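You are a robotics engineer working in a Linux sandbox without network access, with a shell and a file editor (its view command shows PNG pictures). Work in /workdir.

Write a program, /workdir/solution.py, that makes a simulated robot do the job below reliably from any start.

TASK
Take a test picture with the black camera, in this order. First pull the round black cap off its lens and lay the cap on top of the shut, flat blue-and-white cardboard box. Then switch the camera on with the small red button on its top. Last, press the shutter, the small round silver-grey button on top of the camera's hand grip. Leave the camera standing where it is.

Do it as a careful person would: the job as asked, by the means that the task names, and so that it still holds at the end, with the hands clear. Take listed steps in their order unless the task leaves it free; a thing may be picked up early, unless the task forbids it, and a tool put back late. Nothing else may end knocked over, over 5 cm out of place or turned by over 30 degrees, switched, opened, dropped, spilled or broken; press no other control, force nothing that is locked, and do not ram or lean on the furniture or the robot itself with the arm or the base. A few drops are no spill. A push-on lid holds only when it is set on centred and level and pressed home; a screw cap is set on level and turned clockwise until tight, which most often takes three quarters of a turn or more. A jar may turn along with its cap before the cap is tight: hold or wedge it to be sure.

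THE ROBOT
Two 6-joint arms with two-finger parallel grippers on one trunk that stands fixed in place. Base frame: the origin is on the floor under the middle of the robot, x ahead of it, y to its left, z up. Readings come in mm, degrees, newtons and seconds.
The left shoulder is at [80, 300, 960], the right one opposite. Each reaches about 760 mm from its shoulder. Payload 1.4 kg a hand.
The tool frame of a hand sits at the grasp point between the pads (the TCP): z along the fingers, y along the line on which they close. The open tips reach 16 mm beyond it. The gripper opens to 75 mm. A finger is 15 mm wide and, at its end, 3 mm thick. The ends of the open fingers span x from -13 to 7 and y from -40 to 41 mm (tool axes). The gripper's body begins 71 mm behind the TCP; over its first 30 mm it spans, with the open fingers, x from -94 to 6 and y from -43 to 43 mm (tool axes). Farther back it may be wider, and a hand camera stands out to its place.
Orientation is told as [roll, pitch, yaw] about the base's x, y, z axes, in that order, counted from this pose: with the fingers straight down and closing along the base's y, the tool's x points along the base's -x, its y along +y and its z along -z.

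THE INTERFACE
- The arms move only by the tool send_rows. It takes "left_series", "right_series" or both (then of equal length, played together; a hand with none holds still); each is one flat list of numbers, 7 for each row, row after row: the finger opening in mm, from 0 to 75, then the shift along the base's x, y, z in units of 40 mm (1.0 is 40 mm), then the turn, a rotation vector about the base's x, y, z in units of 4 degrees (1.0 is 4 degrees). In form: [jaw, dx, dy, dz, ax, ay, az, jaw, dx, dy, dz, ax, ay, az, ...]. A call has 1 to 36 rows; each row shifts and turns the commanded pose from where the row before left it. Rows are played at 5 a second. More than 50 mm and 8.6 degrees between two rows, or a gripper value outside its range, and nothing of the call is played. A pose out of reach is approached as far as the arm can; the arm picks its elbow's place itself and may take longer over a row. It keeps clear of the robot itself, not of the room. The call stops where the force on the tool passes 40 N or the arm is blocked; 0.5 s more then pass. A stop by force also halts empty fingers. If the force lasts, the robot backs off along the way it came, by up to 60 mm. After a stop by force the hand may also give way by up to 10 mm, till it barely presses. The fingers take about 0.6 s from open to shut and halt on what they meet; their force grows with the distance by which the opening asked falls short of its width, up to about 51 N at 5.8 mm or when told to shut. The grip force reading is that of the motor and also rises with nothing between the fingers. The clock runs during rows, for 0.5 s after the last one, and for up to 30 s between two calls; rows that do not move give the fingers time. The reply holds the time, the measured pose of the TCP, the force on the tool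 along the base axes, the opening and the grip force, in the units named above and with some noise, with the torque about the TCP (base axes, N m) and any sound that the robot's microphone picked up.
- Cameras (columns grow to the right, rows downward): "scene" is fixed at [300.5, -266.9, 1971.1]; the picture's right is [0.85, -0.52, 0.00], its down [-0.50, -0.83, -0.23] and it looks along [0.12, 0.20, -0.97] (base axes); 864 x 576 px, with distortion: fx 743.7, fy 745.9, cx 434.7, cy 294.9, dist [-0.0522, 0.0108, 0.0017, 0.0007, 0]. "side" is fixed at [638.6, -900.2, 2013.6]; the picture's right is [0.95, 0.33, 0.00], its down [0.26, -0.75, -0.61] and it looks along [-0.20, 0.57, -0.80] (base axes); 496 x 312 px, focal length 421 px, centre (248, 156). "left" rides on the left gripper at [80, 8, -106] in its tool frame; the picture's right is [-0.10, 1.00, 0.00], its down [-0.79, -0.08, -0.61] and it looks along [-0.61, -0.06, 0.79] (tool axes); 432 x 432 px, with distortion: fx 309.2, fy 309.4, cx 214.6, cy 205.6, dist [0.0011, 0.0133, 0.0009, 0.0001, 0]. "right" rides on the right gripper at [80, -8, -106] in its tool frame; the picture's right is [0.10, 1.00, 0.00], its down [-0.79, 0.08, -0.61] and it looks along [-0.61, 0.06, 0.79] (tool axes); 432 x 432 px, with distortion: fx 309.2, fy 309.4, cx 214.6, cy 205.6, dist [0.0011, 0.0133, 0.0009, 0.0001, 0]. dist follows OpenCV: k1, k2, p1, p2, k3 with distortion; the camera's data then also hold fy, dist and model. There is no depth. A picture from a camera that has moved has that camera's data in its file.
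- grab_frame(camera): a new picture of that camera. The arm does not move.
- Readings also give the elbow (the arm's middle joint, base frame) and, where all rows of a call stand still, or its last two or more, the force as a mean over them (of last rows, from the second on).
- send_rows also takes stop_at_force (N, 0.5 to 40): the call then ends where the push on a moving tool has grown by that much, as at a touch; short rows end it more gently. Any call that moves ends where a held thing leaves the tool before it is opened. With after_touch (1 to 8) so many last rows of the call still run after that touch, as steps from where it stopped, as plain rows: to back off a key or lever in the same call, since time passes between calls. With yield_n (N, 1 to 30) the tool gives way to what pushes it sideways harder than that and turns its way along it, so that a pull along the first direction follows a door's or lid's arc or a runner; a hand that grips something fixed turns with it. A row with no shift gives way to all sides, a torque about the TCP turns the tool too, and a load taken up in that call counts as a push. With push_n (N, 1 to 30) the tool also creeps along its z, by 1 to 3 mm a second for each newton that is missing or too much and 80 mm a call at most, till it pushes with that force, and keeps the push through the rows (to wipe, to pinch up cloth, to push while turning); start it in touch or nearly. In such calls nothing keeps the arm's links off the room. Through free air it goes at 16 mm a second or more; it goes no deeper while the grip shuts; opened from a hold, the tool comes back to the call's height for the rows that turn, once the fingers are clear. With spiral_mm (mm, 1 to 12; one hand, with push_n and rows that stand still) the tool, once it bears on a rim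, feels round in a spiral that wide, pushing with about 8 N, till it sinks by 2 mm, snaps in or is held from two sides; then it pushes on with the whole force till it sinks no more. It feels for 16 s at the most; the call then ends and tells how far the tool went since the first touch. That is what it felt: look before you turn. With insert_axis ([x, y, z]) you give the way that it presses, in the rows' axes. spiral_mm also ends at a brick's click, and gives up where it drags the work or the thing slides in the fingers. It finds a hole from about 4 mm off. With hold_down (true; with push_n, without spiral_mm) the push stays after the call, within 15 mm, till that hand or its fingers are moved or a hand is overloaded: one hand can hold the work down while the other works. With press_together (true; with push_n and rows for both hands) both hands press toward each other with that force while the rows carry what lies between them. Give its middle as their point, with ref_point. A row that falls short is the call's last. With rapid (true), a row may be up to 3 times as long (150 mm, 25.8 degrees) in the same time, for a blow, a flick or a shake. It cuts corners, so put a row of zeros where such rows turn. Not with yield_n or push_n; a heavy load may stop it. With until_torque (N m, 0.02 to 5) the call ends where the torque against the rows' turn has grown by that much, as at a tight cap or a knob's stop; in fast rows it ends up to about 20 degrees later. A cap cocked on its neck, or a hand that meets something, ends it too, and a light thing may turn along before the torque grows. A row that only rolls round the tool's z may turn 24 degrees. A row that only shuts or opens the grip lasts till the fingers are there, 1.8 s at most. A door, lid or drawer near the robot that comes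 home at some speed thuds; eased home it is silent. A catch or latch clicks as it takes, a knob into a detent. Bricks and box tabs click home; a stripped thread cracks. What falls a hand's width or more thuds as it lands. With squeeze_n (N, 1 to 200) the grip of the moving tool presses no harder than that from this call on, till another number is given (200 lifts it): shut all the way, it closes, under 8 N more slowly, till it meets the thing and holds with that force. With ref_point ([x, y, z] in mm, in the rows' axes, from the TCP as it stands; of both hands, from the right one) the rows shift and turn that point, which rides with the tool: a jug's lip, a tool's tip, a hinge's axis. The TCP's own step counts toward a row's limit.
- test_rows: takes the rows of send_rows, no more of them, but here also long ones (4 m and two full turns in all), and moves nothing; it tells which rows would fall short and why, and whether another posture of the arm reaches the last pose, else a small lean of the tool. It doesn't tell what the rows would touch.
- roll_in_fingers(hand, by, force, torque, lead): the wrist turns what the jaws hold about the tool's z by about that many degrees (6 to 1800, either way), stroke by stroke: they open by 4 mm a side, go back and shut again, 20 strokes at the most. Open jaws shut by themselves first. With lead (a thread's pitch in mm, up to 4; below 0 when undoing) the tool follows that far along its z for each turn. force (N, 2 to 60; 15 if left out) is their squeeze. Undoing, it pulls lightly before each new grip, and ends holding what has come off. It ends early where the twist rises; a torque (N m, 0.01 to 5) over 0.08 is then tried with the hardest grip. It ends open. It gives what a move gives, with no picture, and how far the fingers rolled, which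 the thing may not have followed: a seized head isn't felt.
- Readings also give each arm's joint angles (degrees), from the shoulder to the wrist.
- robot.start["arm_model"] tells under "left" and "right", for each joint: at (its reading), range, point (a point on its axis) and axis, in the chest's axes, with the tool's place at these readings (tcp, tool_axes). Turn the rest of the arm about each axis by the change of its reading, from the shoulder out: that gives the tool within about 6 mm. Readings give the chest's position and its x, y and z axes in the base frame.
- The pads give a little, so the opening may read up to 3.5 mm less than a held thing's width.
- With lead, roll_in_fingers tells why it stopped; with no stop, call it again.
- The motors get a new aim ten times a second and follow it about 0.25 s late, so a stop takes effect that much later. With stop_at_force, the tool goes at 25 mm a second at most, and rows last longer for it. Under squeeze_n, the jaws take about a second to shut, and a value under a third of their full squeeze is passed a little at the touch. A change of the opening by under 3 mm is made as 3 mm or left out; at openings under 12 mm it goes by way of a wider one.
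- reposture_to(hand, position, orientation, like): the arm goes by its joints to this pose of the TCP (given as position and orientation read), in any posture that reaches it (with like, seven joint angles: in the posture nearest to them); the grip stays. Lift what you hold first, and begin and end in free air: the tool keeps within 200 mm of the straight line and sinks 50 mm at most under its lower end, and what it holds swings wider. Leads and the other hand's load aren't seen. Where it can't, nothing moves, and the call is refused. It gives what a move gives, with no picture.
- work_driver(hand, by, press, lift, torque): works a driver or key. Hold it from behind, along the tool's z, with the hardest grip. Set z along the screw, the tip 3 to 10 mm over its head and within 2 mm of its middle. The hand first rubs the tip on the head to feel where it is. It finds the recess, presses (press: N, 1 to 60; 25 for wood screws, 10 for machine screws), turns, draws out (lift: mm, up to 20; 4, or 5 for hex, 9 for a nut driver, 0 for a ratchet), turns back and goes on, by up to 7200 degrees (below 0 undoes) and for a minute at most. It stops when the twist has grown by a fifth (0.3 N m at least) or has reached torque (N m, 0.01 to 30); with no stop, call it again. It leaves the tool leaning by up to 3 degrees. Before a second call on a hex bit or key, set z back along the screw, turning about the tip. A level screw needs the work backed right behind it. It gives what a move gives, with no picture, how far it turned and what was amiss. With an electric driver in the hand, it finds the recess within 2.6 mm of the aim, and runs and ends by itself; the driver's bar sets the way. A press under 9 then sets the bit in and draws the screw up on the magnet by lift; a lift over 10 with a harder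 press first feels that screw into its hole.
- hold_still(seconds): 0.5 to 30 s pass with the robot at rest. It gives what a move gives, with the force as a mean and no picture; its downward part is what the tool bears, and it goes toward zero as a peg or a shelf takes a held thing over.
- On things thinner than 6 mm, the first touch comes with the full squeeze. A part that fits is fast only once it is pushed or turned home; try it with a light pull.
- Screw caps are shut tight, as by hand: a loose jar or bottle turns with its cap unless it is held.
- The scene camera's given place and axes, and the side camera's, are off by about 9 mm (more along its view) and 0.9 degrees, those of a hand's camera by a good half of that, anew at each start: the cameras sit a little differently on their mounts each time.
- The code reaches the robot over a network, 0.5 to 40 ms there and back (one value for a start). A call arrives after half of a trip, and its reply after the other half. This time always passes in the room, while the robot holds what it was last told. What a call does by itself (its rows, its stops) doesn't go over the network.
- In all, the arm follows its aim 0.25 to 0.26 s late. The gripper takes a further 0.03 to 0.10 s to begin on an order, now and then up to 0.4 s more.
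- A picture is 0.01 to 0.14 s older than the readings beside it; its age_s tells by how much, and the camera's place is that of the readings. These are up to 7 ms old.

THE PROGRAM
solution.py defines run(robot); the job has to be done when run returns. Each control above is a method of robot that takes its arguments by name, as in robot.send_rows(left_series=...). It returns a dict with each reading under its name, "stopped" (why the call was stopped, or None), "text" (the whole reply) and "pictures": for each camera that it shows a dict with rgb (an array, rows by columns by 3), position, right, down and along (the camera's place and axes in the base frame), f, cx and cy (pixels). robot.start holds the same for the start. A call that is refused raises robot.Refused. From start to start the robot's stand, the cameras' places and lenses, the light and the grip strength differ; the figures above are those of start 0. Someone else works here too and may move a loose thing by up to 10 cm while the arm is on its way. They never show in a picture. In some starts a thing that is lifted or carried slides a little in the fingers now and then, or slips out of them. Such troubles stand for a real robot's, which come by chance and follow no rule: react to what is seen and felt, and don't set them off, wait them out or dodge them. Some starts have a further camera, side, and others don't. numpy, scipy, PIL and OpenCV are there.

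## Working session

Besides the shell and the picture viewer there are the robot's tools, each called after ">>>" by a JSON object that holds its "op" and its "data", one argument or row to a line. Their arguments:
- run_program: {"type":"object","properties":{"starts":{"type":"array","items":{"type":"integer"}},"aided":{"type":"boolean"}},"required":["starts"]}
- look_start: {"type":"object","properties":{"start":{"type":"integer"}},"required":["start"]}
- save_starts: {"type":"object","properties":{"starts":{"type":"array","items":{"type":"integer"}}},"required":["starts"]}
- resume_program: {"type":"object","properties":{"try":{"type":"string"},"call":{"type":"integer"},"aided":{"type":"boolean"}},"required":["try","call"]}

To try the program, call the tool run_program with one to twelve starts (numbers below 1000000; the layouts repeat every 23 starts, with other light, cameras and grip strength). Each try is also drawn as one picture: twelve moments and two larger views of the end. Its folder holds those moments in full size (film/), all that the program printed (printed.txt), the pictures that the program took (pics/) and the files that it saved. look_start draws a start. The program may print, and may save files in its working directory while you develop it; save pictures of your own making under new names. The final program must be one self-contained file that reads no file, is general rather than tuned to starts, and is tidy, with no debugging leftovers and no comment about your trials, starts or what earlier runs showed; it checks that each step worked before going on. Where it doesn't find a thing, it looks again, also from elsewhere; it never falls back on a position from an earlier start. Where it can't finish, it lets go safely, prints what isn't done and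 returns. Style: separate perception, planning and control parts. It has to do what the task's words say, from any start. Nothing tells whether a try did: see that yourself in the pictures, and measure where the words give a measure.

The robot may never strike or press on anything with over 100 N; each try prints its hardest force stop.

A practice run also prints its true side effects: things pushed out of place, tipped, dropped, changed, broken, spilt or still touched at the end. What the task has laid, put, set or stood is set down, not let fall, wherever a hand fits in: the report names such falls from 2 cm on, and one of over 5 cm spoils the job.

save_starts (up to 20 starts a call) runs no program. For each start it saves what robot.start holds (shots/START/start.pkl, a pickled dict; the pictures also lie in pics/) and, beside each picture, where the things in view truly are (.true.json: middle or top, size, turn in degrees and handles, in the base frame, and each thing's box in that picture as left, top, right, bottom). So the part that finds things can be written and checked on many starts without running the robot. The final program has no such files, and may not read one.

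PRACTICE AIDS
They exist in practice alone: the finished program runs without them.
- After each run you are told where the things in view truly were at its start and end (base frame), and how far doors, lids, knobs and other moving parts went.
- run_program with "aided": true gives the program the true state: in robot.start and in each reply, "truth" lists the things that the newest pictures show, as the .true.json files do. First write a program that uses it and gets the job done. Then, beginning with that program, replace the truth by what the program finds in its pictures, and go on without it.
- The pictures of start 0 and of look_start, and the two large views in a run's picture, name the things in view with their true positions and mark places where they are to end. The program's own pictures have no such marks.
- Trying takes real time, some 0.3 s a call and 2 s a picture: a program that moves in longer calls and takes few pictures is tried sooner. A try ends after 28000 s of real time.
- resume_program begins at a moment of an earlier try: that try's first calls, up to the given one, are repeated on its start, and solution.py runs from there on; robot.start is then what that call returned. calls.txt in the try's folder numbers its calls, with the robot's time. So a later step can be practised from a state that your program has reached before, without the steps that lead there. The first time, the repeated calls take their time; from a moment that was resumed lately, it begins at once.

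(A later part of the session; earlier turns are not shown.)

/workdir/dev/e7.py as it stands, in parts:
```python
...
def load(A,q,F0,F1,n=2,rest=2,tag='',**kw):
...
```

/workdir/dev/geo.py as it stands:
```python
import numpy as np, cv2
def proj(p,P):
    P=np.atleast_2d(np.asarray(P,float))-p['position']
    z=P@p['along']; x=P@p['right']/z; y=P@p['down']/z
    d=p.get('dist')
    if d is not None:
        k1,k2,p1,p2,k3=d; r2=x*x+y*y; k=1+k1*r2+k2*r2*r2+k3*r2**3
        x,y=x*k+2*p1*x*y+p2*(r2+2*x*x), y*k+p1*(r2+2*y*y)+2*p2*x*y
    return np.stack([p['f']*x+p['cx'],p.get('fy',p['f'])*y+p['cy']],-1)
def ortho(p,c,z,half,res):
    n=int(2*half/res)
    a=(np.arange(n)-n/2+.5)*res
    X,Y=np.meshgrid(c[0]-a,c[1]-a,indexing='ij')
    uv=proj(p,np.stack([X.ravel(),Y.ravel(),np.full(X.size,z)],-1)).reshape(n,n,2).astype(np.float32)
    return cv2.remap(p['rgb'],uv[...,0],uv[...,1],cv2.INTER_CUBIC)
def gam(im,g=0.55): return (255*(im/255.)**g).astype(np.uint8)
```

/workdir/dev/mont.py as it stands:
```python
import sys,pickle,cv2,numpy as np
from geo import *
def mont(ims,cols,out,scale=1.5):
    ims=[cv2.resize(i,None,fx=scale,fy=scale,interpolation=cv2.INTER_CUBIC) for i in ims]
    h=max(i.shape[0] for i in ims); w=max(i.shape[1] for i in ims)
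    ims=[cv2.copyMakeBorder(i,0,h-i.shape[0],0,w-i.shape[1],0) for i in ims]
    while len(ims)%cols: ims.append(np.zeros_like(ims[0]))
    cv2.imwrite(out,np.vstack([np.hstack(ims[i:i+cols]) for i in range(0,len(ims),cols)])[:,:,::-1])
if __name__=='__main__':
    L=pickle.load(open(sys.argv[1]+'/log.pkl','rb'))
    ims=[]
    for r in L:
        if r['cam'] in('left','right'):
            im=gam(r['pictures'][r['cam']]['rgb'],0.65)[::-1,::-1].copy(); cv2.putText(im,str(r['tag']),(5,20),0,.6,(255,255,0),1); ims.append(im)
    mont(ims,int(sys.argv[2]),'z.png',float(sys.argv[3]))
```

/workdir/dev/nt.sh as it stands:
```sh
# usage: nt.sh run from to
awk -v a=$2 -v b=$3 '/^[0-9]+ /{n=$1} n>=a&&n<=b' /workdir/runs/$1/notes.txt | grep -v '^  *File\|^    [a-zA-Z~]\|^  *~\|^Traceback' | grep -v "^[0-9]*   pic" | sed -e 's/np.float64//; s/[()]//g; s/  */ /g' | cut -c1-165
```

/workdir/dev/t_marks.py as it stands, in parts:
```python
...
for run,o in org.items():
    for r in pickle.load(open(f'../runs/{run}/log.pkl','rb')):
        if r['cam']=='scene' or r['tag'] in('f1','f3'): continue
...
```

```bash
cd /workdir/dev; sh nt.sh 014_start2 26 120
```

```text
26 r pull_cap/shift/move t 33.9 at [426.7 -16. 933.7] F [-0.4 -1. 0.8] gap 57.8 q [ 50. 17. 112. 4. 133. 28.] 
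27 r pull_cap/shift/move t 35.2 at [426.4 -15.7 933.7] F [2.2 0.2 0.3] gap 57.8 q [ 50. 17. 112. 4. 133. 28.] 
28 r pull_cap/shift/move t 36.6 at [424.4 -15.6 933.3] F [ 3.1 3.3 -1.3] gap 57.8 q [ 50. 17. 112. 4. 134. 28.] pop
29 r pull_cap/move t 38.1 at [409.3 -15.9 932.7] F [ 2.5 3. -0.9] gap 57.8 q [ 52. 15. 114. 5. 134. 30.] 
 fit_marks [436.3, -20.9, 939.6], [-1.4, -4. , -1.1], 6
 tip [69.5 -2.1 57.5] 6
32 r pull_cap/shift/move t 39.8 at [397.2 -17.5 939.7] F [ 1.4 0.1 -2.4] gap 57.8 q [ 53. 13. 114. 9. 135. 31.] 
34 l lift_finger/bear_down t 41.8 at [ 498.4 -18.4 1020.8] F [0.7 0.2 0.4] gap 0.0 q [ 34. 34. 58. 46. 80. -16.] 
35 l lift_finger/shift/move t 43.5 at [ 495.7 -17. 1071.5] F [-5.9 4.6 -5.5] gap 0.0 q [ 34. 39. 39. 61. 80. -16.] 
36 l move t 47.1 at [ 332.1 248.2 1087.4] F [ 1.4 -1.5 3.1] gap 0.0 q [ 15. -25. 108. 54. 100. 10.] 
 fit_marks [413. , -17.3, 938.2], [-4.8, 0.7, 0.9], 3
38 r set_down/move t 49.3 at [ 394.8 -6.3 1093.4] F [-1.6 -3.8 -2.9] gap 57.8 q [ 55. 11. 82. 43. 137. 33.] 
 spot_box [ 525., -419., 940.], [ 0., 0., -14.]
 plan_set_down [ 521.3, -417.9, 955.2], [-150.5, -63.5, -40.1]
40 r set_down/move t 53.8 at [ 482.5 -415.9 1090.1] F [-3.2 0.9 -2.7] gap 57.8 q [-12. 9. 78. 49. 104. 13.] 
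41 r set_down/move t 60.2 at [ 519.7 -416.6 985.2] F [-4.2 3.1 -1.9] gap 57.8 q [-28. 33. 71. 67. 61. 107.] 
42 r set_down/move t 61.7 at [ 521.4 -417.9 980.5] F [-0.6 0.2 0.8] gap 57.8 q [-29. 33. 72. 66. 61. 108.] 
43 r set_down/shift/move t 63.0 at [ 521.9 -418.4 976.1] F [-0.3 1.3 1.5] gap 57.8 q [-29. 33. 73. 65. 61. 108.] 
44 r set_down/shift/move t 64.4 at [ 521.9 -418. 967.8] F [ 0.4 -0.1 1.2] gap 57.8 q [-28. 33. 74. 63. 61. 108.] 
45 r set_down/shift/move t 65.7 at [ 522.7 -418.6 962.9] F [0. 0. 1.1] gap 57.8 q [-29. 34. 75. 62. 61. 108.] 
46 r set_down/shift/move t 67.0 at [ 522.8 -418.6 957.1] F [-0.3 -0.4 1.3] gap 57.8 q [-29. 34. 76. 61. 61. 108.] 
47 r set_down/shift/move t 68.4 at [ 522.9 -418.9 953.6] F [ 0.3 -1.3 2.4] gap 57.8 q [-29. 34. 77. 60. 61. 108.] 
48 r set_down/shift/move t 69.7 at [ 523.8 -418.1 951.7] F [ 1.3 -1.4 3.6] gap 57.8 q [-29. 34. 78. 59. 60. 108.] 
49 r set_down/shift/move t 71.1 at [ 524.9 -417. 951.2] F [ 0.5 -1.9 5. ] gap 57.8 q [-29. 34. 79. 58. 59. 108.] 
51 r set_down/shift/move t 72.4 at [ 525. -416.7 951.5] F [-3.1 1.6 0.5] gap 57.8 q [-29. 34. 78. 58. 59. 108.] 
52 r set_down/set_jaw t 74.4 at [ 523.6 -417.7 950. ] F [-4.1 3.3 -0.3] gap 74.9 q [-29. 34. 78. 58. 60. 108.] 
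54 r set_down/move t 76.6 at [ 519.9 -418.8 984. ] F [-3.7 2.4 -0.6] gap 74.9 q [-29. 34. 69. 69. 62. 108.] 
56 r set_down/move t 84.3 at [ 350.6 -266.4 1091.3] F [ 2.6 -1.6 3.1] gap 74.9 q [ 11. -23. 107. 51. 100. 10.] 
57 r set_down/move t 85.5 at [ 334.1 -249.2 1091.3] F [ 1.9 -0.6 0.9] gap 74.9 q [ 15. -26. 108. 53. 100. 10.] 
59 l press/touch/move t 88.3 at [ 450.7 69.3 1052.5] F [-4. 2.2 -1.8] gap 0.0 q [32. 9. 88. 37. 94. 2.] 
 fit_marks [438. , -19.8, 945.7], [-0.9, -4.3, -0.6], 7
61 l press/touch/home_in/move t 90.1 at [ 505.8 43.8 1037.5] F [-5.2 3. -2.7] gap 0.0 q [30. 25. 68. 43. 92. 0.] 
 fit_marks [439.8, -17.8, 942.1], [-1. , -4.5, -0.5], 7
63 l press/touch/home_in/move t 92.3 at [ 502. 43.9 1008. ] F [ 2.6 -1.1 1.7] gap 0.0 q [31. 26. 74. 40. 92. 1.] 
 fit_marks [437.1, -20.2, 942.4], [-1.1, -4.3, -0.8], 7
65 l press/touch/home_in/move t 94.2 at [ 493.6 34.8 1002.5] F [ 4.8 -3. 1.8] gap 0.0 q [32. 24. 78. 36. 93. 2.] 
 fit_marks [436.3, -20.3, 943.3], [-1.2, -4.2, -0.6], 6
67 l press/touch/home_in/move t 97.3 at [ 491.5 36.2 1002.8] F [ 5.3 -2.8 2. ] gap 0.0 q [32. 24. 78. 36. 93. 2.] 
 fit_marks [436.1, -20.4, 943.5], [-1.3, -4.1, -0.6], 7
69 l press/bear_down t 98.9 at [489.7 37.3 999.9] F [ 2.5 -1.8 2.4] gap 0.0 q [32. 23. 79. 36. 93. 2.] click
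70 l press/bear_down t 100.1 at [489.5 37. 999.3] F [ 2.5 -0.6 2.7] gap 0.0 q [32. 23. 79. 36. 93. 2.] 
 fit_marks [434.9, -20.3, 942.5], [-1.3, -3.6, -0.5], 6
 tip [61.7 54.5 37.9] 6
72 l press/lift_finger/bear_down t 101.9 at [ 489.8 37.3 1003.3] F [-1.4 1.2 -1.5] gap 0.0 q [32. 23. 79. 36. 93. 2.] 
73 l press/lift_finger/shift/move t 103.7 at [ 489.1 37.4 1055.8] F [-3.2 2.5 -1.7] gap 0.0 q [32. 24. 66. 47. 93. 2.] 
74 l press/touch/move t 105.2 at [ 429.4 67.8 1047.9] F [ 4.1 -2.3 2.2] gap 0.0 q [33. 6. 92. 38. 94. 3.] 
 fit_marks [437.8, -20. , 947.1], [-1. , -4.2, -0.5], 7
76 l press/touch/home_in/move t 107.0 at [ 480.8 45.5 1041.2] F [-5.8 1.8 -3. ] gap 0.0 q [32. 19. 76. 41. 93. 2.] 
 fit_marks [439.4, -18.4, 943.6], [-1. , -4.3, -0.4], 7
78 l press/touch/home_in/move t 109.2 at [ 478.2 44.6 1014.2] F [0.7 0.4 0.9] gap 0.0 q [32. 20. 80. 38. 94. 2.] 
 fit_marks [436.6, -19.9, 943.5], [-1.1, -4.3, -0.6], 7
80 l press/touch/home_in/move t 111.2 at [472.6 37.5 999.7] F [ 3.9 -1.4 2.7] gap 0.0 q [34. 20. 84. 35. 95. 3.] click
 fit_marks [434.7, -19.7, 944.1], [-1.2, -4.6, -0.4], 5
82 l press/touch/home_in/move t 114.4 at [ 465.6 37.7 1001.2] F [ 4.5 -2. 3.3] gap 0.0 q [34. 18. 86. 33. 94. 3.] click
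 fit_marks [435.5, -20.8, 944.5], [-1.2, -4.4, -0.6], 5
84 l press/touch/home_in/move t 117.5 at [ 465.3 34.5 1005.1] F [1.5 0. 2.5] gap 0.0 q [34. 18. 85. 34. 94. 4.] 
 fit_marks [435.8, -20.4, 944.4], [-1.2, -4.6, -0.5], 6
86 l press/touch/home_in/move t 120.7 at [ 467.6 36.1 1004.8] F [1.4 0.1 2.2] gap 0.0 q [34. 18. 85. 34. 95. 3.] 
 fit_marks [435.9, -20.1, 944.1], [-1.2, -4.5, -0.5], 6
88 l press/bear_down t 122.2 at [ 466. 36.9 1000.8] F [-0.9 1.5 1.1] gap 0.0 q [34. 18. 86. 34. 95. 4.] 
89 l press/bear_down t 123.4 at [465.5 36.7 998.8] F [0.6 0.3 3.3] gap 0.0 q [34. 19. 86. 34. 95. 4.] click
90 l press/bear_down t 124.5 at [465.6 36.8 998.3] F [-1.9 1.4 3.7] gap 0.0 q [34. 19. 86. 34. 95. 4.] 
 fit_marks [434.6, -20.1, 942.7], [-1.1, -4.1, -0.7], 5
 tip [38.4 54.1 37.7] 5
92 l press/lift_finger/bear_down t 126.3 at [ 466. 36.7 1000.7] F [-2.3 2.5 -1.3] gap 0.0 q [34. 19. 86. 34. 95. 4.] 
93 l press/lift_finger/shift/move t 128.0 at [ 467.1 36.6 1048.1] F [-4.4 3.9 -3.1] gap 0.0 q [34. 19. 74. 44. 95. 4.] 
95 l move t 131.2 at [ 330.9 246.3 1089.4] F [ 1.7 -0.6 3. ] gap 0.0 q [ 16. -26. 108. 54. 101. 12.] 
```

```bash
cd /workdir/dev; cat > vp.py <<'EOF'
import sys,pickle
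from mont import *
run=sys.argv[1]; ns=[int(x) for x in sys.argv[2].split(',')]
L=pickle.load(open(f'../runs/{run}/log.pkl','rb')); ims=[]
for r in L:
    if r['n'] in ns:
        im=gam(r['pictures'][r['cam']]['rgb'],.65)
        im=(im[::-1,::-1] if r['cam'] in('left','right') else cv2.resize(im,None,fx=432/im.shape[0],fy=432/im.shape[0])).copy()
        cv2.putText(im,r['tag'],(5,20),0,.6,(255,255,0),1); ims.append(im)
w=int(sys.argv[3]) if len(sys.argv)>3 else 1730
rows=[[]]
for im in ims:
    if sum(i.shape[1] for i in rows[-1])+im.shape[1]>w: rows.append([])
    rows[-1].append(im)
rows=[np.hstack(r) for r in rows]; W=max(r.shape[1] for r in rows)
cv2.imwrite('z.png',np.vstack([cv2.copyMakeBorder(r,0,0,0,W-r.shape[1],0) for r in rows])[:,:,::-1])
EOF
python3 vp.py 014_start2 30,31,50,53,55,58,39,60,75,94,96
```

```text
(no output)
```

View /workdir/dev/z.png

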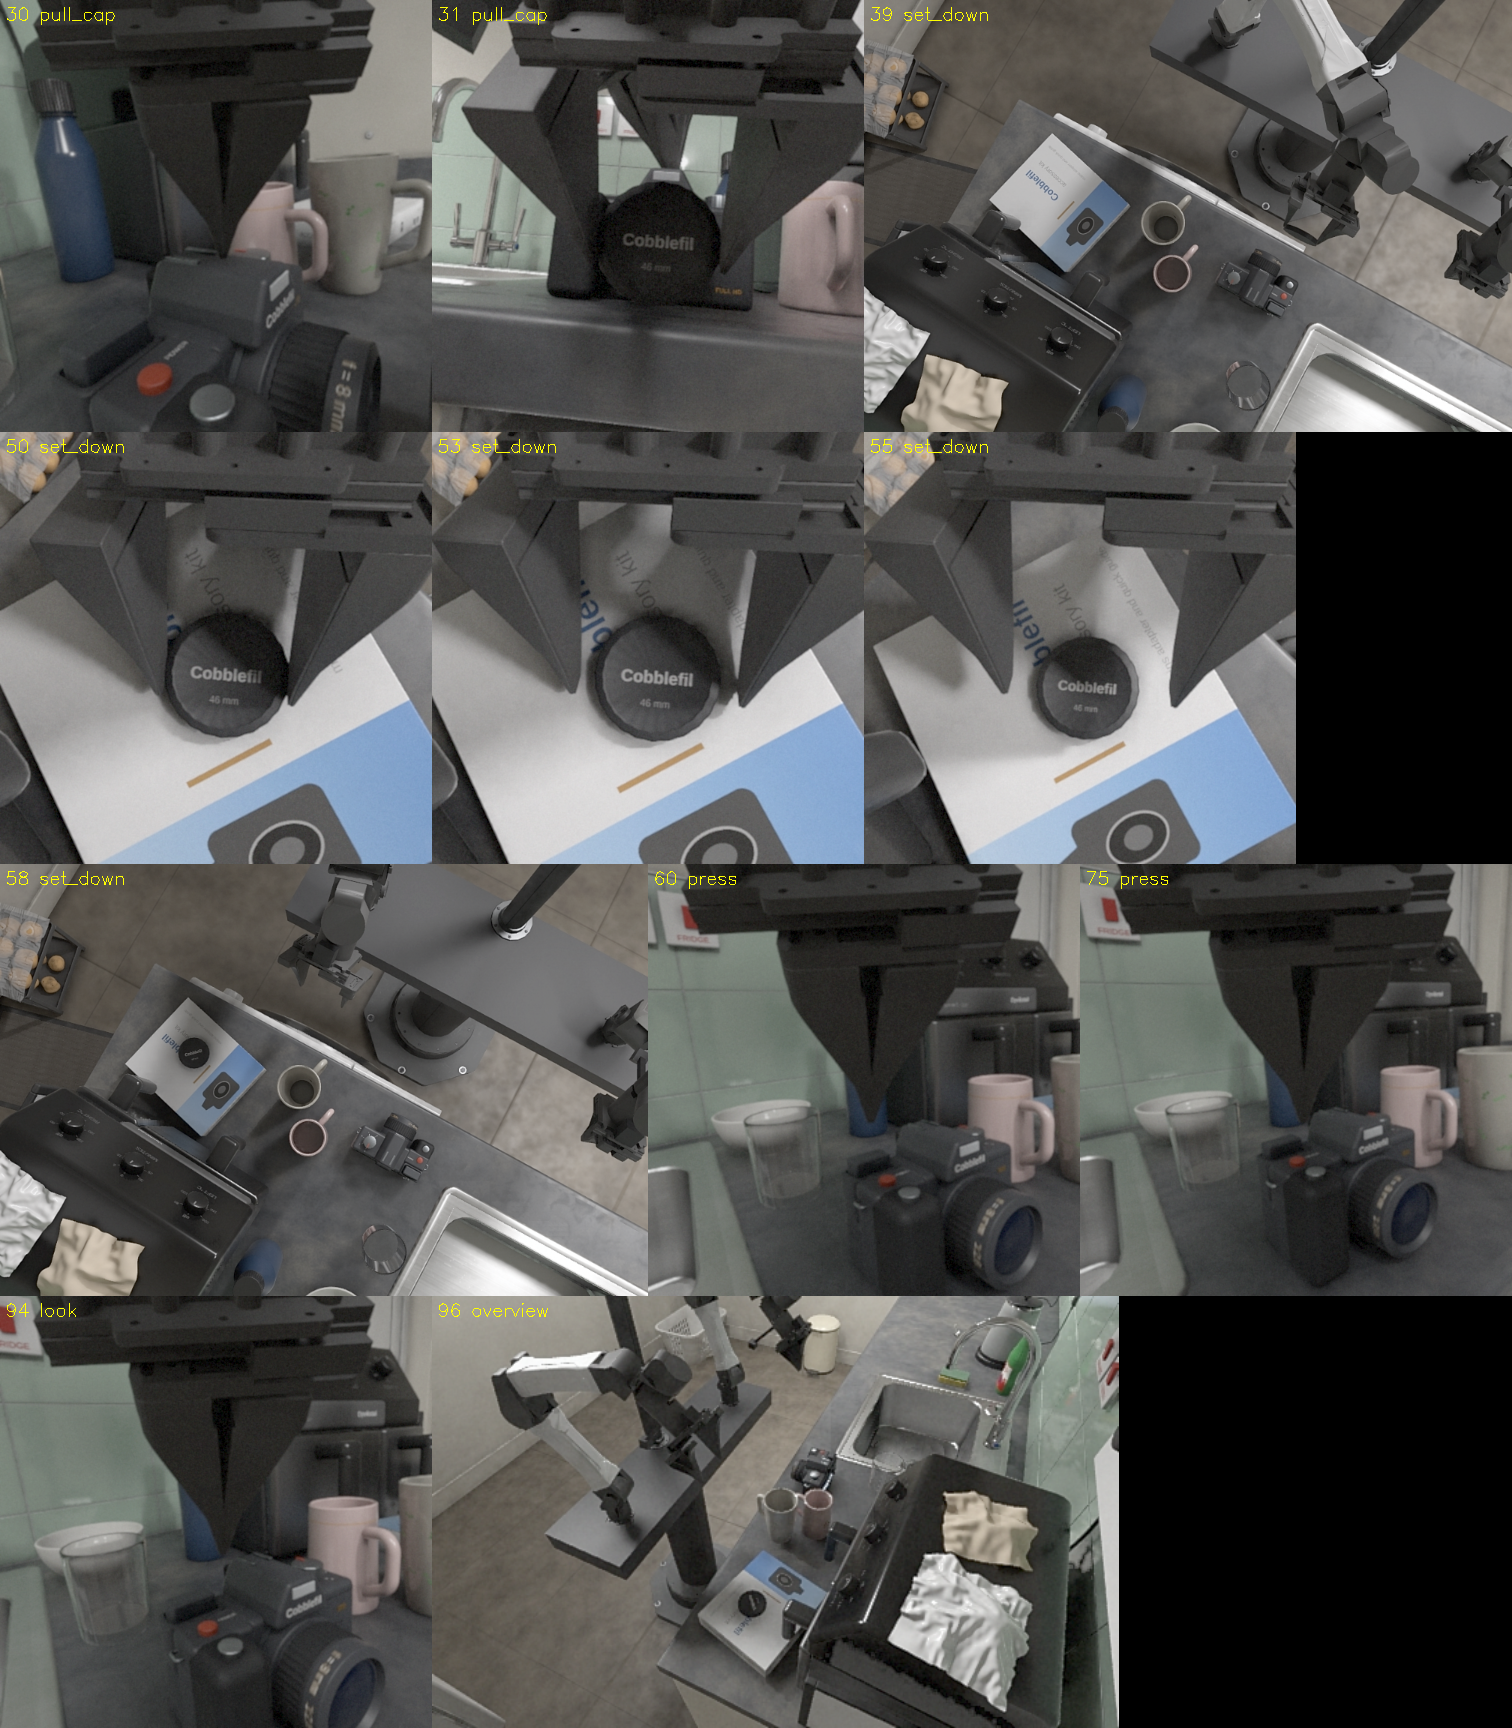

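```bash
cd /workdir/dev && ls -la && cat mk.sh && cat p_geom.py p_marks.py
```

```text
total 19920
drwxr-xr-x 2 agent agent    4096 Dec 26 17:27 .
drwxr-xr-x 8 agent agent    4096 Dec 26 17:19 ..
-rw-r--r-- 1 agent agent   31410 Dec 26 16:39 all.txt
-rw-r--r-- 1 agent agent    7487 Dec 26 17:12 ba.pkl
-rw-r--r-- 1 agent agent    2938 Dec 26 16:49 ba0.py
-rw-r--r-- 1 agent agent     983 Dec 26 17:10 ba1.py
-rw-r--r-- 1 agent agent     708 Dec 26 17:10 ba2.py
-rw-r--r-- 1 agent agent    1859 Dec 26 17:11 ba3.py
-rw-r--r-- 1 agent agent    2882 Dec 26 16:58 d_ctrl.py
-rw-r--r-- 1 agent agent    2241 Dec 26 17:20 d_wrap.py
-rw-r--r-- 1 agent agent     760 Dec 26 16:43 e1.py
-rw-r--r-- 1 agent agent    1704 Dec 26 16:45 e2.py
-rw-r--r-- 1 agent agent    1306 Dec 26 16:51 e3.py
-rw-r--r-- 1 agent agent    1349 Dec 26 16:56 e4.py
-rw-r--r-- 1 agent agent    2179 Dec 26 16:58 e5.py
-rw-r--r-- 1 agent agent    1592 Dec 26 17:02 e6.py
-rw-r--r-- 1 agent agent    2428 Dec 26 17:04 e7.py
-rw-r--r-- 1 agent agent     983 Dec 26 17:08 e8.py
-rw-r--r-- 1 agent agent     757 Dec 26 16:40 geo.py
-rw-r--r-- 1 agent agent   38758 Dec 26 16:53 id.pkl
-rw-r--r-- 1 agent agent    1431 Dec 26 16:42 kin.py
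-rw-r--r-- 1 agent agent    2274 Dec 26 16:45 lib0.py
-rw-r--r-- 1 agent agent 4130697 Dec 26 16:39 m0.png
-rw-r--r-- 1 agent agent 3898145 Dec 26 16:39 m1.png
-rw-r--r-- 1 agent agent 4257979 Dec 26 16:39 m2.png
-rw-r--r-- 1 agent agent 4360723 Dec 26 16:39 m3.png
-rw-r--r-- 1 agent agent     149 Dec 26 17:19 mk.sh
-rw-r--r-- 1 agent agent     830 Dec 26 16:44 mont.py
-rw-r--r-- 1 agent agent     248 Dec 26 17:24 nt.sh
-rw-r--r-- 1 agent agent    9312 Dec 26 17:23 p_ctrl.py
-rw-r--r-- 1 agent agent    4551 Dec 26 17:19 p_find.py
-rw-r--r-- 1 agent agent    4092 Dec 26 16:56 p_fing.py
-rw-r--r-- 1 agent agent    1844 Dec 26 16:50 p_geom.py
-rw-r--r-- 1 agent agent    3433 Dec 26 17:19 p_kin.py
-rw-r--r-- 1 agent agent   10653 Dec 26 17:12 p_marks.py
-rw-r--r-- 1 agent agent    9993 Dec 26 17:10 p_marks_old.py
-rw-r--r-- 1 agent agent    2328 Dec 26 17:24 p_plan.py
-rw-r--r-- 1 agent agent     564 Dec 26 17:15 t_box0.py
-rw-r--r-- 1 agent agent     976 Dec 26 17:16 t_find.py
-rw-r--r-- 1 agent agent    1633 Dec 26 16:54 t_fing.py
-rw-r--r-- 1 agent agent    2116 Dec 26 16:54 t_fing2.py
-rw-r--r-- 1 agent agent    2017 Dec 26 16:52 t_id.py
-rw-r--r-- 1 agent agent     890 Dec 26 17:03 t_k.py
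-rw-r--r-- 1 agent agent    1014 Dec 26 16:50 t_marks.py
-rw-r--r-- 1 agent agent    1085 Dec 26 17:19 t_plan.py
-rw-r--r-- 1 agent agent    1021 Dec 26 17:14 t_reach.py
-rw-r--r-- 1 agent agent     388 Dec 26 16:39 truth.py
-rw-r--r-- 1 agent agent     849 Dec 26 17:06 v1.py
-rw-r--r-- 1 agent agent     961 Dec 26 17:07 v2.py
-rw-r--r-- 1 agent agent     650 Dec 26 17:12 v3.py
-rw-r--r-- 1 agent agent    1244 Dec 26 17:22 v4.py
-rw-r--r-- 1 agent agent     781 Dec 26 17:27 vp.py
-rw-r--r-- 1 agent agent 3442022 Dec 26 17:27 z.png
-rw-r--r-- 1 agent agent     711 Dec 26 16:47 zoom.py
cd /workdir/dev; cat p_geom.py p_marks.py p_fing.py p_find.py p_kin.py p_plan.py p_ctrl.py $1 > ../solution.py; python3 -m py_compile ../solution.py
import cv2
import numpy as np
from scipy.optimize import least_squares
from scipy.spatial.transform import Rotation

# =============================================================================
# Geometry (mm and degrees, base frame unless said otherwise)
# =============================================================================

EX, EY, EZ = np.eye(3)
FINGERS_DOWN = np.diag([-1.0, 1.0, -1.0])


def turn(vector):
    """Rotation matrix of a rotation vector."""
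    return Rotation.from_rotvec(np.radians(vector)).as_matrix()


def turn_vector(matrix):
    return np.degrees(Rotation.from_matrix(matrix).as_rotvec())


def unit(vector):
    return np.asarray(vector, float) / np.linalg.norm(vector)


def tool_axes(heading, lean):
    """Fingers leaning from straight down toward the heading, closing on a level line."""
    return turn(heading * EZ) @ turn(-lean * EY) @ FINGERS_DOWN


class Pose:
    """A rigid placement: the place p and the axes R (columns) of a frame."""

    def __init__(self, p=(0, 0, 0), R=np.eye(3)):
        self.p, self.R = np.array(p, float), np.array(R, float)

    def __call__(self, points):
        return np.asarray(points, float) @ self.R.T + self.p

    def __matmul__(self, other):
        return Pose(self(other.p), self.R @ other.R)

    def inverse(self):
        return Pose(-self.R.T @ self.p, self.R.T)

    def moved(self, shift=(0, 0, 0), rotation=(0, 0, 0)):
        """Shifted and turned about its own origin, along the outer frame's axes."""
        return Pose(self.p + shift, turn(rotation) @ self.R)

    def offset_to(self, other):
        """The shift and the rotation vector that lead to the other pose."""
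        return other.p - self.p, turn_vector(other.R @ self.R.T)

    @property
    def heading(self):
        return np.degrees(np.arctan2(self.R[1, 0], self.R[0, 0]))


class View:
    """One picture with its camera model."""

    def __init__(self, picture, mount_fix=Pose()):
        axes = np.column_stack([picture[k] for k in ("right", "down", "along")])
        self.pose = Pose(picture["position"], Rotation.from_matrix(axes).as_matrix()) @ mount_fix
        self.focal = np.array([picture["f"], picture.get("fy", picture["f"])], float)
        self.centre = np.array([picture["cx"], picture["cy"]], float)
        self.dist = np.array(picture.get("dist", np.zeros(5)), float)
        self.rgb = np.asarray(picture["rgb"], np.float32)
        self.size = np.array(self.rgb.shape[1::-1])
        self.grey = self.rgb.mean(axis=2)
        self.warm = self.rgb[..., 0] - self.rgb[..., 2]

    def project(self, points):
        local = self.pose.inverse()(points)
        depth = np.maximum(local[..., 2], 1.0)
        x, y = np.clip(local[..., 0] / depth, -2, 2), np.clip(local[..., 1] / depth, -2, 2)
        k1, k2, p1, p2, k3 = self.dist
        r2 = x * x + y * y
        radial = 1 + r2 * (k1 + r2 * (k2 + r2 * k3))
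        bent = np.stack([x * radial + 2 * p1 * x * y + p2 * (r2 + 2 * x * x),
                         y * radial + p1 * (r2 + 2 * y * y) + 2 * p2 * x * y], axis=-1)
        return bent * self.focal + self.centre

    def on_level(self, pixel, height):
        """The point at that height which the pixel looks at."""
        matrix = np.array([[self.focal[0], 0, self.centre[0]], [0, self.focal[1], self.centre[1]], [0, 0, 1]])
        x, y = cv2.undistortPoints(np.array(pixel, float).reshape(1, 1, 2), matrix, self.dist).ravel()
        ray = self.pose.R @ [x, y, 1.0]
        return self.pose.p + ray * (height - self.pose.p[2]) / ray[2]

    def holds(self, pixels, margin=0):
        return np.all((pixels >= margin) & (pixels <= self.size - 1 - margin), axis=-1)


def sample(image, pixels):
    """Bilinear values of an image at a 2-D array of pixel positions."""
    pixels = pixels.astype(np.float32)
    return cv2.remap(image, pixels[..., 0], pixels[..., 1], cv2.INTER_LINEAR, borderMode=cv2.BORDER_REPLICATE)


def blurred(image, sigma):
    return cv2.GaussianBlur(image, (0, 0), sigma)


def correlation(image, pattern, weight, grain):
    """Weighted normalised correlation of a pattern at each place where it fits into the image."""
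    weight = (weight / weight.sum()).astype(np.float32)
    pattern = pattern - (pattern * weight).sum()
    pattern = (pattern * weight / np.sqrt((pattern ** 2 * weight).sum() + 1e-9)).astype(np.float32)
    image = (image - image.mean()).astype(np.float32)
    mean = cv2.matchTemplate(image, weight, cv2.TM_CCORR)
    variance = np.maximum(cv2.matchTemplate(image * image, weight, cv2.TM_CCORR) - mean ** 2, 0)
    return cv2.matchTemplate(image, pattern, cv2.TM_CCORR) / np.sqrt(variance + grain ** 2)


def peak(scores):
    """The best score of a square map and its place from the map's middle, to a fraction of a cell."""
    row, col = np.unravel_index(np.argmax(scores), scores.shape)
    place = np.array([col, row], float) - len(scores) // 2
    if 0 < row < len(scores) - 1 and 0 < col < len(scores) - 1:
        for axis, (a, b, c) in enumerate((scores[row, col - 1:col + 2], scores[row - 1:row + 2, col])):
            place[axis] += 0.5 * (a - c) / min(a - 2 * b + c, -1e-9)
        return scores[row, col], place
    return 0.0, place


def brand_drawing():
    """The maker's name, light on dark, as printed on the cap and on the camera's prism."""
    image = np.zeros((120, 640), np.uint8)
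    for x, y, rx, ry, start, end in [(56, 62, 44, 46, 40, 320), (157, 76, 31, 32, 0, 360), (251, 76, 29, 32, 0, 360),
                                     (343, 76, 29, 32, 0, 360), (470, 76, 30, 32, 40, 360)]:
        cv2.ellipse(image, (x, y), (rx, ry), 0, start, end, 1, 23)
    for x in (222, 313, 405, 538, 583, 626):
        image[:, x - 12:x + 12] = 1
    image[66:82, 440:505] = image[32:50, 514:566] = image[:18, 538:566] = 1
    image[20:32, 570:596] = 0
    return image.astype(np.float32)


class Mark:
    """A light or warm-coloured figure on a dark thing, given in that thing's frame.

    A raised one (a button) has a wall of some height under its face, with the given shade.
    """

    RESOLUTION = 8

    def __init__(self, name, centre, facing, size, figure=None, border=2.0, tint="grey", spread=1.0, wall=0.0, shade=1.0):
        self.name, self.centre, self.tint, self.spread = name, np.array(centre, float), tint, spread
        self.facing = np.array(facing, float)
        self.layers = [(depth, shade if depth else 1.0) for depth in np.linspace(0, wall, 1 + int(np.ceil(wall)))]
        across, down = -EY, np.cross(-EY, self.facing)
        width, height = (np.array(size) * self.RESOLUTION).round().astype(int)
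        figure = np.ones((2, 2), np.float32) if figure is None else figure
        figure = cv2.resize(figure, (width, height), interpolation=cv2.INTER_AREA)
        pad = round(border * self.RESOLUTION)
        self.figure = np.pad(figure, pad)
        self.weight = (cv2.distanceTransform((self.figure < 0.5).astype(np.uint8), cv2.DIST_L2, 5) <= pad).astype(np.float32)
        half = np.array(self.figure.shape[::-1]) / 2 / self.RESOLUTION
        self.corners = np.array([self.centre + a * half[0] * across + b * half[1] * down
                                 for a, b in ((-1, -1), (1, -1), (1, 1), (-1, 1))])

    def in_sight(self, view, pose):
        facing = unit(view.pose.p - pose(self.centre)) @ (pose.R @ self.facing)
        return facing > 0.12 and view.holds(view.project(pose(self.corners))).all()

    def scores(self, view, pose, reach, softness):
        """How well the picture shows the mark at each shift of up to reach pixels from its expected place."""
        corners = np.array([view.project(pose(self.corners - depth * self.facing)) for depth, _ in self.layers])
        low = np.floor(corners.min(axis=(0, 1))).astype(int) - 2
        size = np.ceil(corners.max(axis=(0, 1))).astype(int) + 3 - low
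        rows, cols = self.figure.shape
        source = np.float32([[0, 0], [cols, 0], [cols, rows], [0, rows]]) - 0.5
        pattern = weight = np.float32(0)
        for layer, (_, shade) in zip(corners, self.layers):
            warp = cv2.getPerspectiveTransform(source, np.float32((layer - low + 0.5) * 4 - 0.5))
            pattern = np.maximum(pattern, shade * cv2.warpPerspective(self.figure, warp, tuple(size * 4)))
            weight = np.maximum(weight, cv2.warpPerspective(self.weight, warp, tuple(size * 4)))
        pattern, weight = (cv2.resize(image, tuple(size), interpolation=cv2.INTER_AREA) for image in (pattern, weight))
        grid = np.stack(np.meshgrid(*(np.arange(a - reach, a + n + reach) for a, n in zip(low, size))), axis=-1)
        image = blurred(sample(getattr(view, self.tint), grid), softness)
        return correlation(image, blurred(pattern, np.hypot(softness, 0.7)), weight, 2.0)


def brand_marks(name, centre, size):
    """The maker's name as two marks, its first and its second half."""
    marks = []
    for part, first, last in (("left", 0, 297), ("right", 297, 640)):
        middle = np.array(centre) - EY * size[0] * ((first + last) / 1280 - 0.5)
        mark = Mark(f"{name} {part}", middle, -EX, (size[0] * (last - first) / 640, size[1]),
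                    brand_drawing()[:, first:last], spread=0.6)
        pad = 2 * Mark.RESOLUTION
        mark.weight[:, slice(-pad, None) if first == 0 else slice(pad)] = 0
        marks.append(mark)
    return marks


DISC = cv2.circle(np.zeros((201, 201), np.float32), (100, 100), 100, 1, -1)

POWER_BUTTON = np.array([61.9, 54.1, 39.0])
SHUTTER_BUTTON = np.array([39.1, 54.2, 39.1])
MODE_DIAL = np.array([76.6, -42.2, 45.8])
CAP_MARKS = brand_marks("cap", (-4.4, 0.17, 2.13), (32.9, 6.2)) + [Mark("size", (-4.6, -0.1, -10.1), -EX, (13.9, 3.0))]
BODY_MARKS = brand_marks("prism", (40.9, 0, 41.1), (29.0, 5.5)) + [
    Mark("flash", (41.4, -0.1, 51.4), -EX, (18.0, 6.8), spread=0.6),
    Mark("label", (51.3, -48.2, -23.5), -EX, (18.0, 3.3), tint="warm"),
    Mark("lamp", (52.2, -49.6, 17.6), -EX, (9.0, 4.0), tint="warm"),
    Mark("word", (67.0, 37.9, 35.9), EZ, (12.0, 2.4), spread=1.5),
    Mark("power", POWER_BUTTON, EZ, (11.0, 11.0), DISC, border=4, tint="warm", wall=3.0, shade=0.7),
    Mark("shutter", SHUTTER_BUTTON, EZ, (13.0, 13.0), DISC, border=3, spread=2.0, wall=1.0, shade=0.5),
    Mark("dial", MODE_DIAL, EZ, (22.0, 22.0), DISC, border=3, spread=3.0, wall=6.0, shade=0.3)]


def solve_pose(view, guess, found, leeway):
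    """The pose near the guess that puts the found marks at their pixels, and each mark's miss."""
    points = np.array([mark.centre for mark, _, _ in found])
    pixels = np.array([pixel for _, pixel, _ in found])
    spread = np.array([0.4 * mark.spread / score ** 2 for mark, _, score in found])[:, None]

    def misses(x):
        return view.project(guess.moved(x[:3], x[3:])(points)) - pixels

    def cost(x):
        scaled = misses(x) / spread
        return np.r_[(scaled / (1 + (scaled ** 2).sum(axis=1, keepdims=True) / 4) ** 0.3).ravel(), x / leeway]

    x = least_squares(cost, np.zeros(6)).x
    return guess.moved(x[:3], x[3:]), np.linalg.norm(misses(x), axis=1)


def fit_marks(view, guess, marks, reach, leeway=(30, 30, 30, 6, 6, 10)):
    """Pose of a marked thing that is within reach pixels of the guess, and the marks that bear it out."""
    best, pose = -np.inf, guess
    sight = guess.p - view.pose.p
    for roll, scale in [(r, s) for r in (-5, 0, 5) for s in (0.88, 1.0, 1.13)]:
        trial = guess.moved(sight * (scale - 1), unit(sight) * roll)
        maps = [mark.scores(view, trial, reach, 1.2) for mark in marks if mark.in_sight(view, trial)]
        if maps:
            score, shift = peak(sum(blurred(cv2.dilate(np.maximum(m, 0) ** 3, np.ones((5, 5))), 1.5) for m in maps))
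            if score > best:
                swing = np.degrees(np.array([-shift[1], shift[0], 0]) / view.focal[0])
                best, pose = score, Pose(view.pose.p + turn(view.pose.R @ swing) @ (trial.p - view.pose.p), trial.R)
    found = []
    for near, softness in ((12, 1.0), (6, 0.8), (3, 0.6), (3, 0.6)):
        found = []
        for mark in marks:
            if mark.in_sight(view, pose):
                score, shift = peak(mark.scores(view, pose, near, softness))
                if score > 0.62:
                    found.append((mark, view.project(pose(mark.centre)) + shift, score))
        if len(found) < 2:
            return guess, []
        pose, miss = solve_pose(view, Pose(pose.p, guess.R), found, np.array(leeway, float))
    return pose, [item for item, m in zip(found, miss) if m < 2.0]
```

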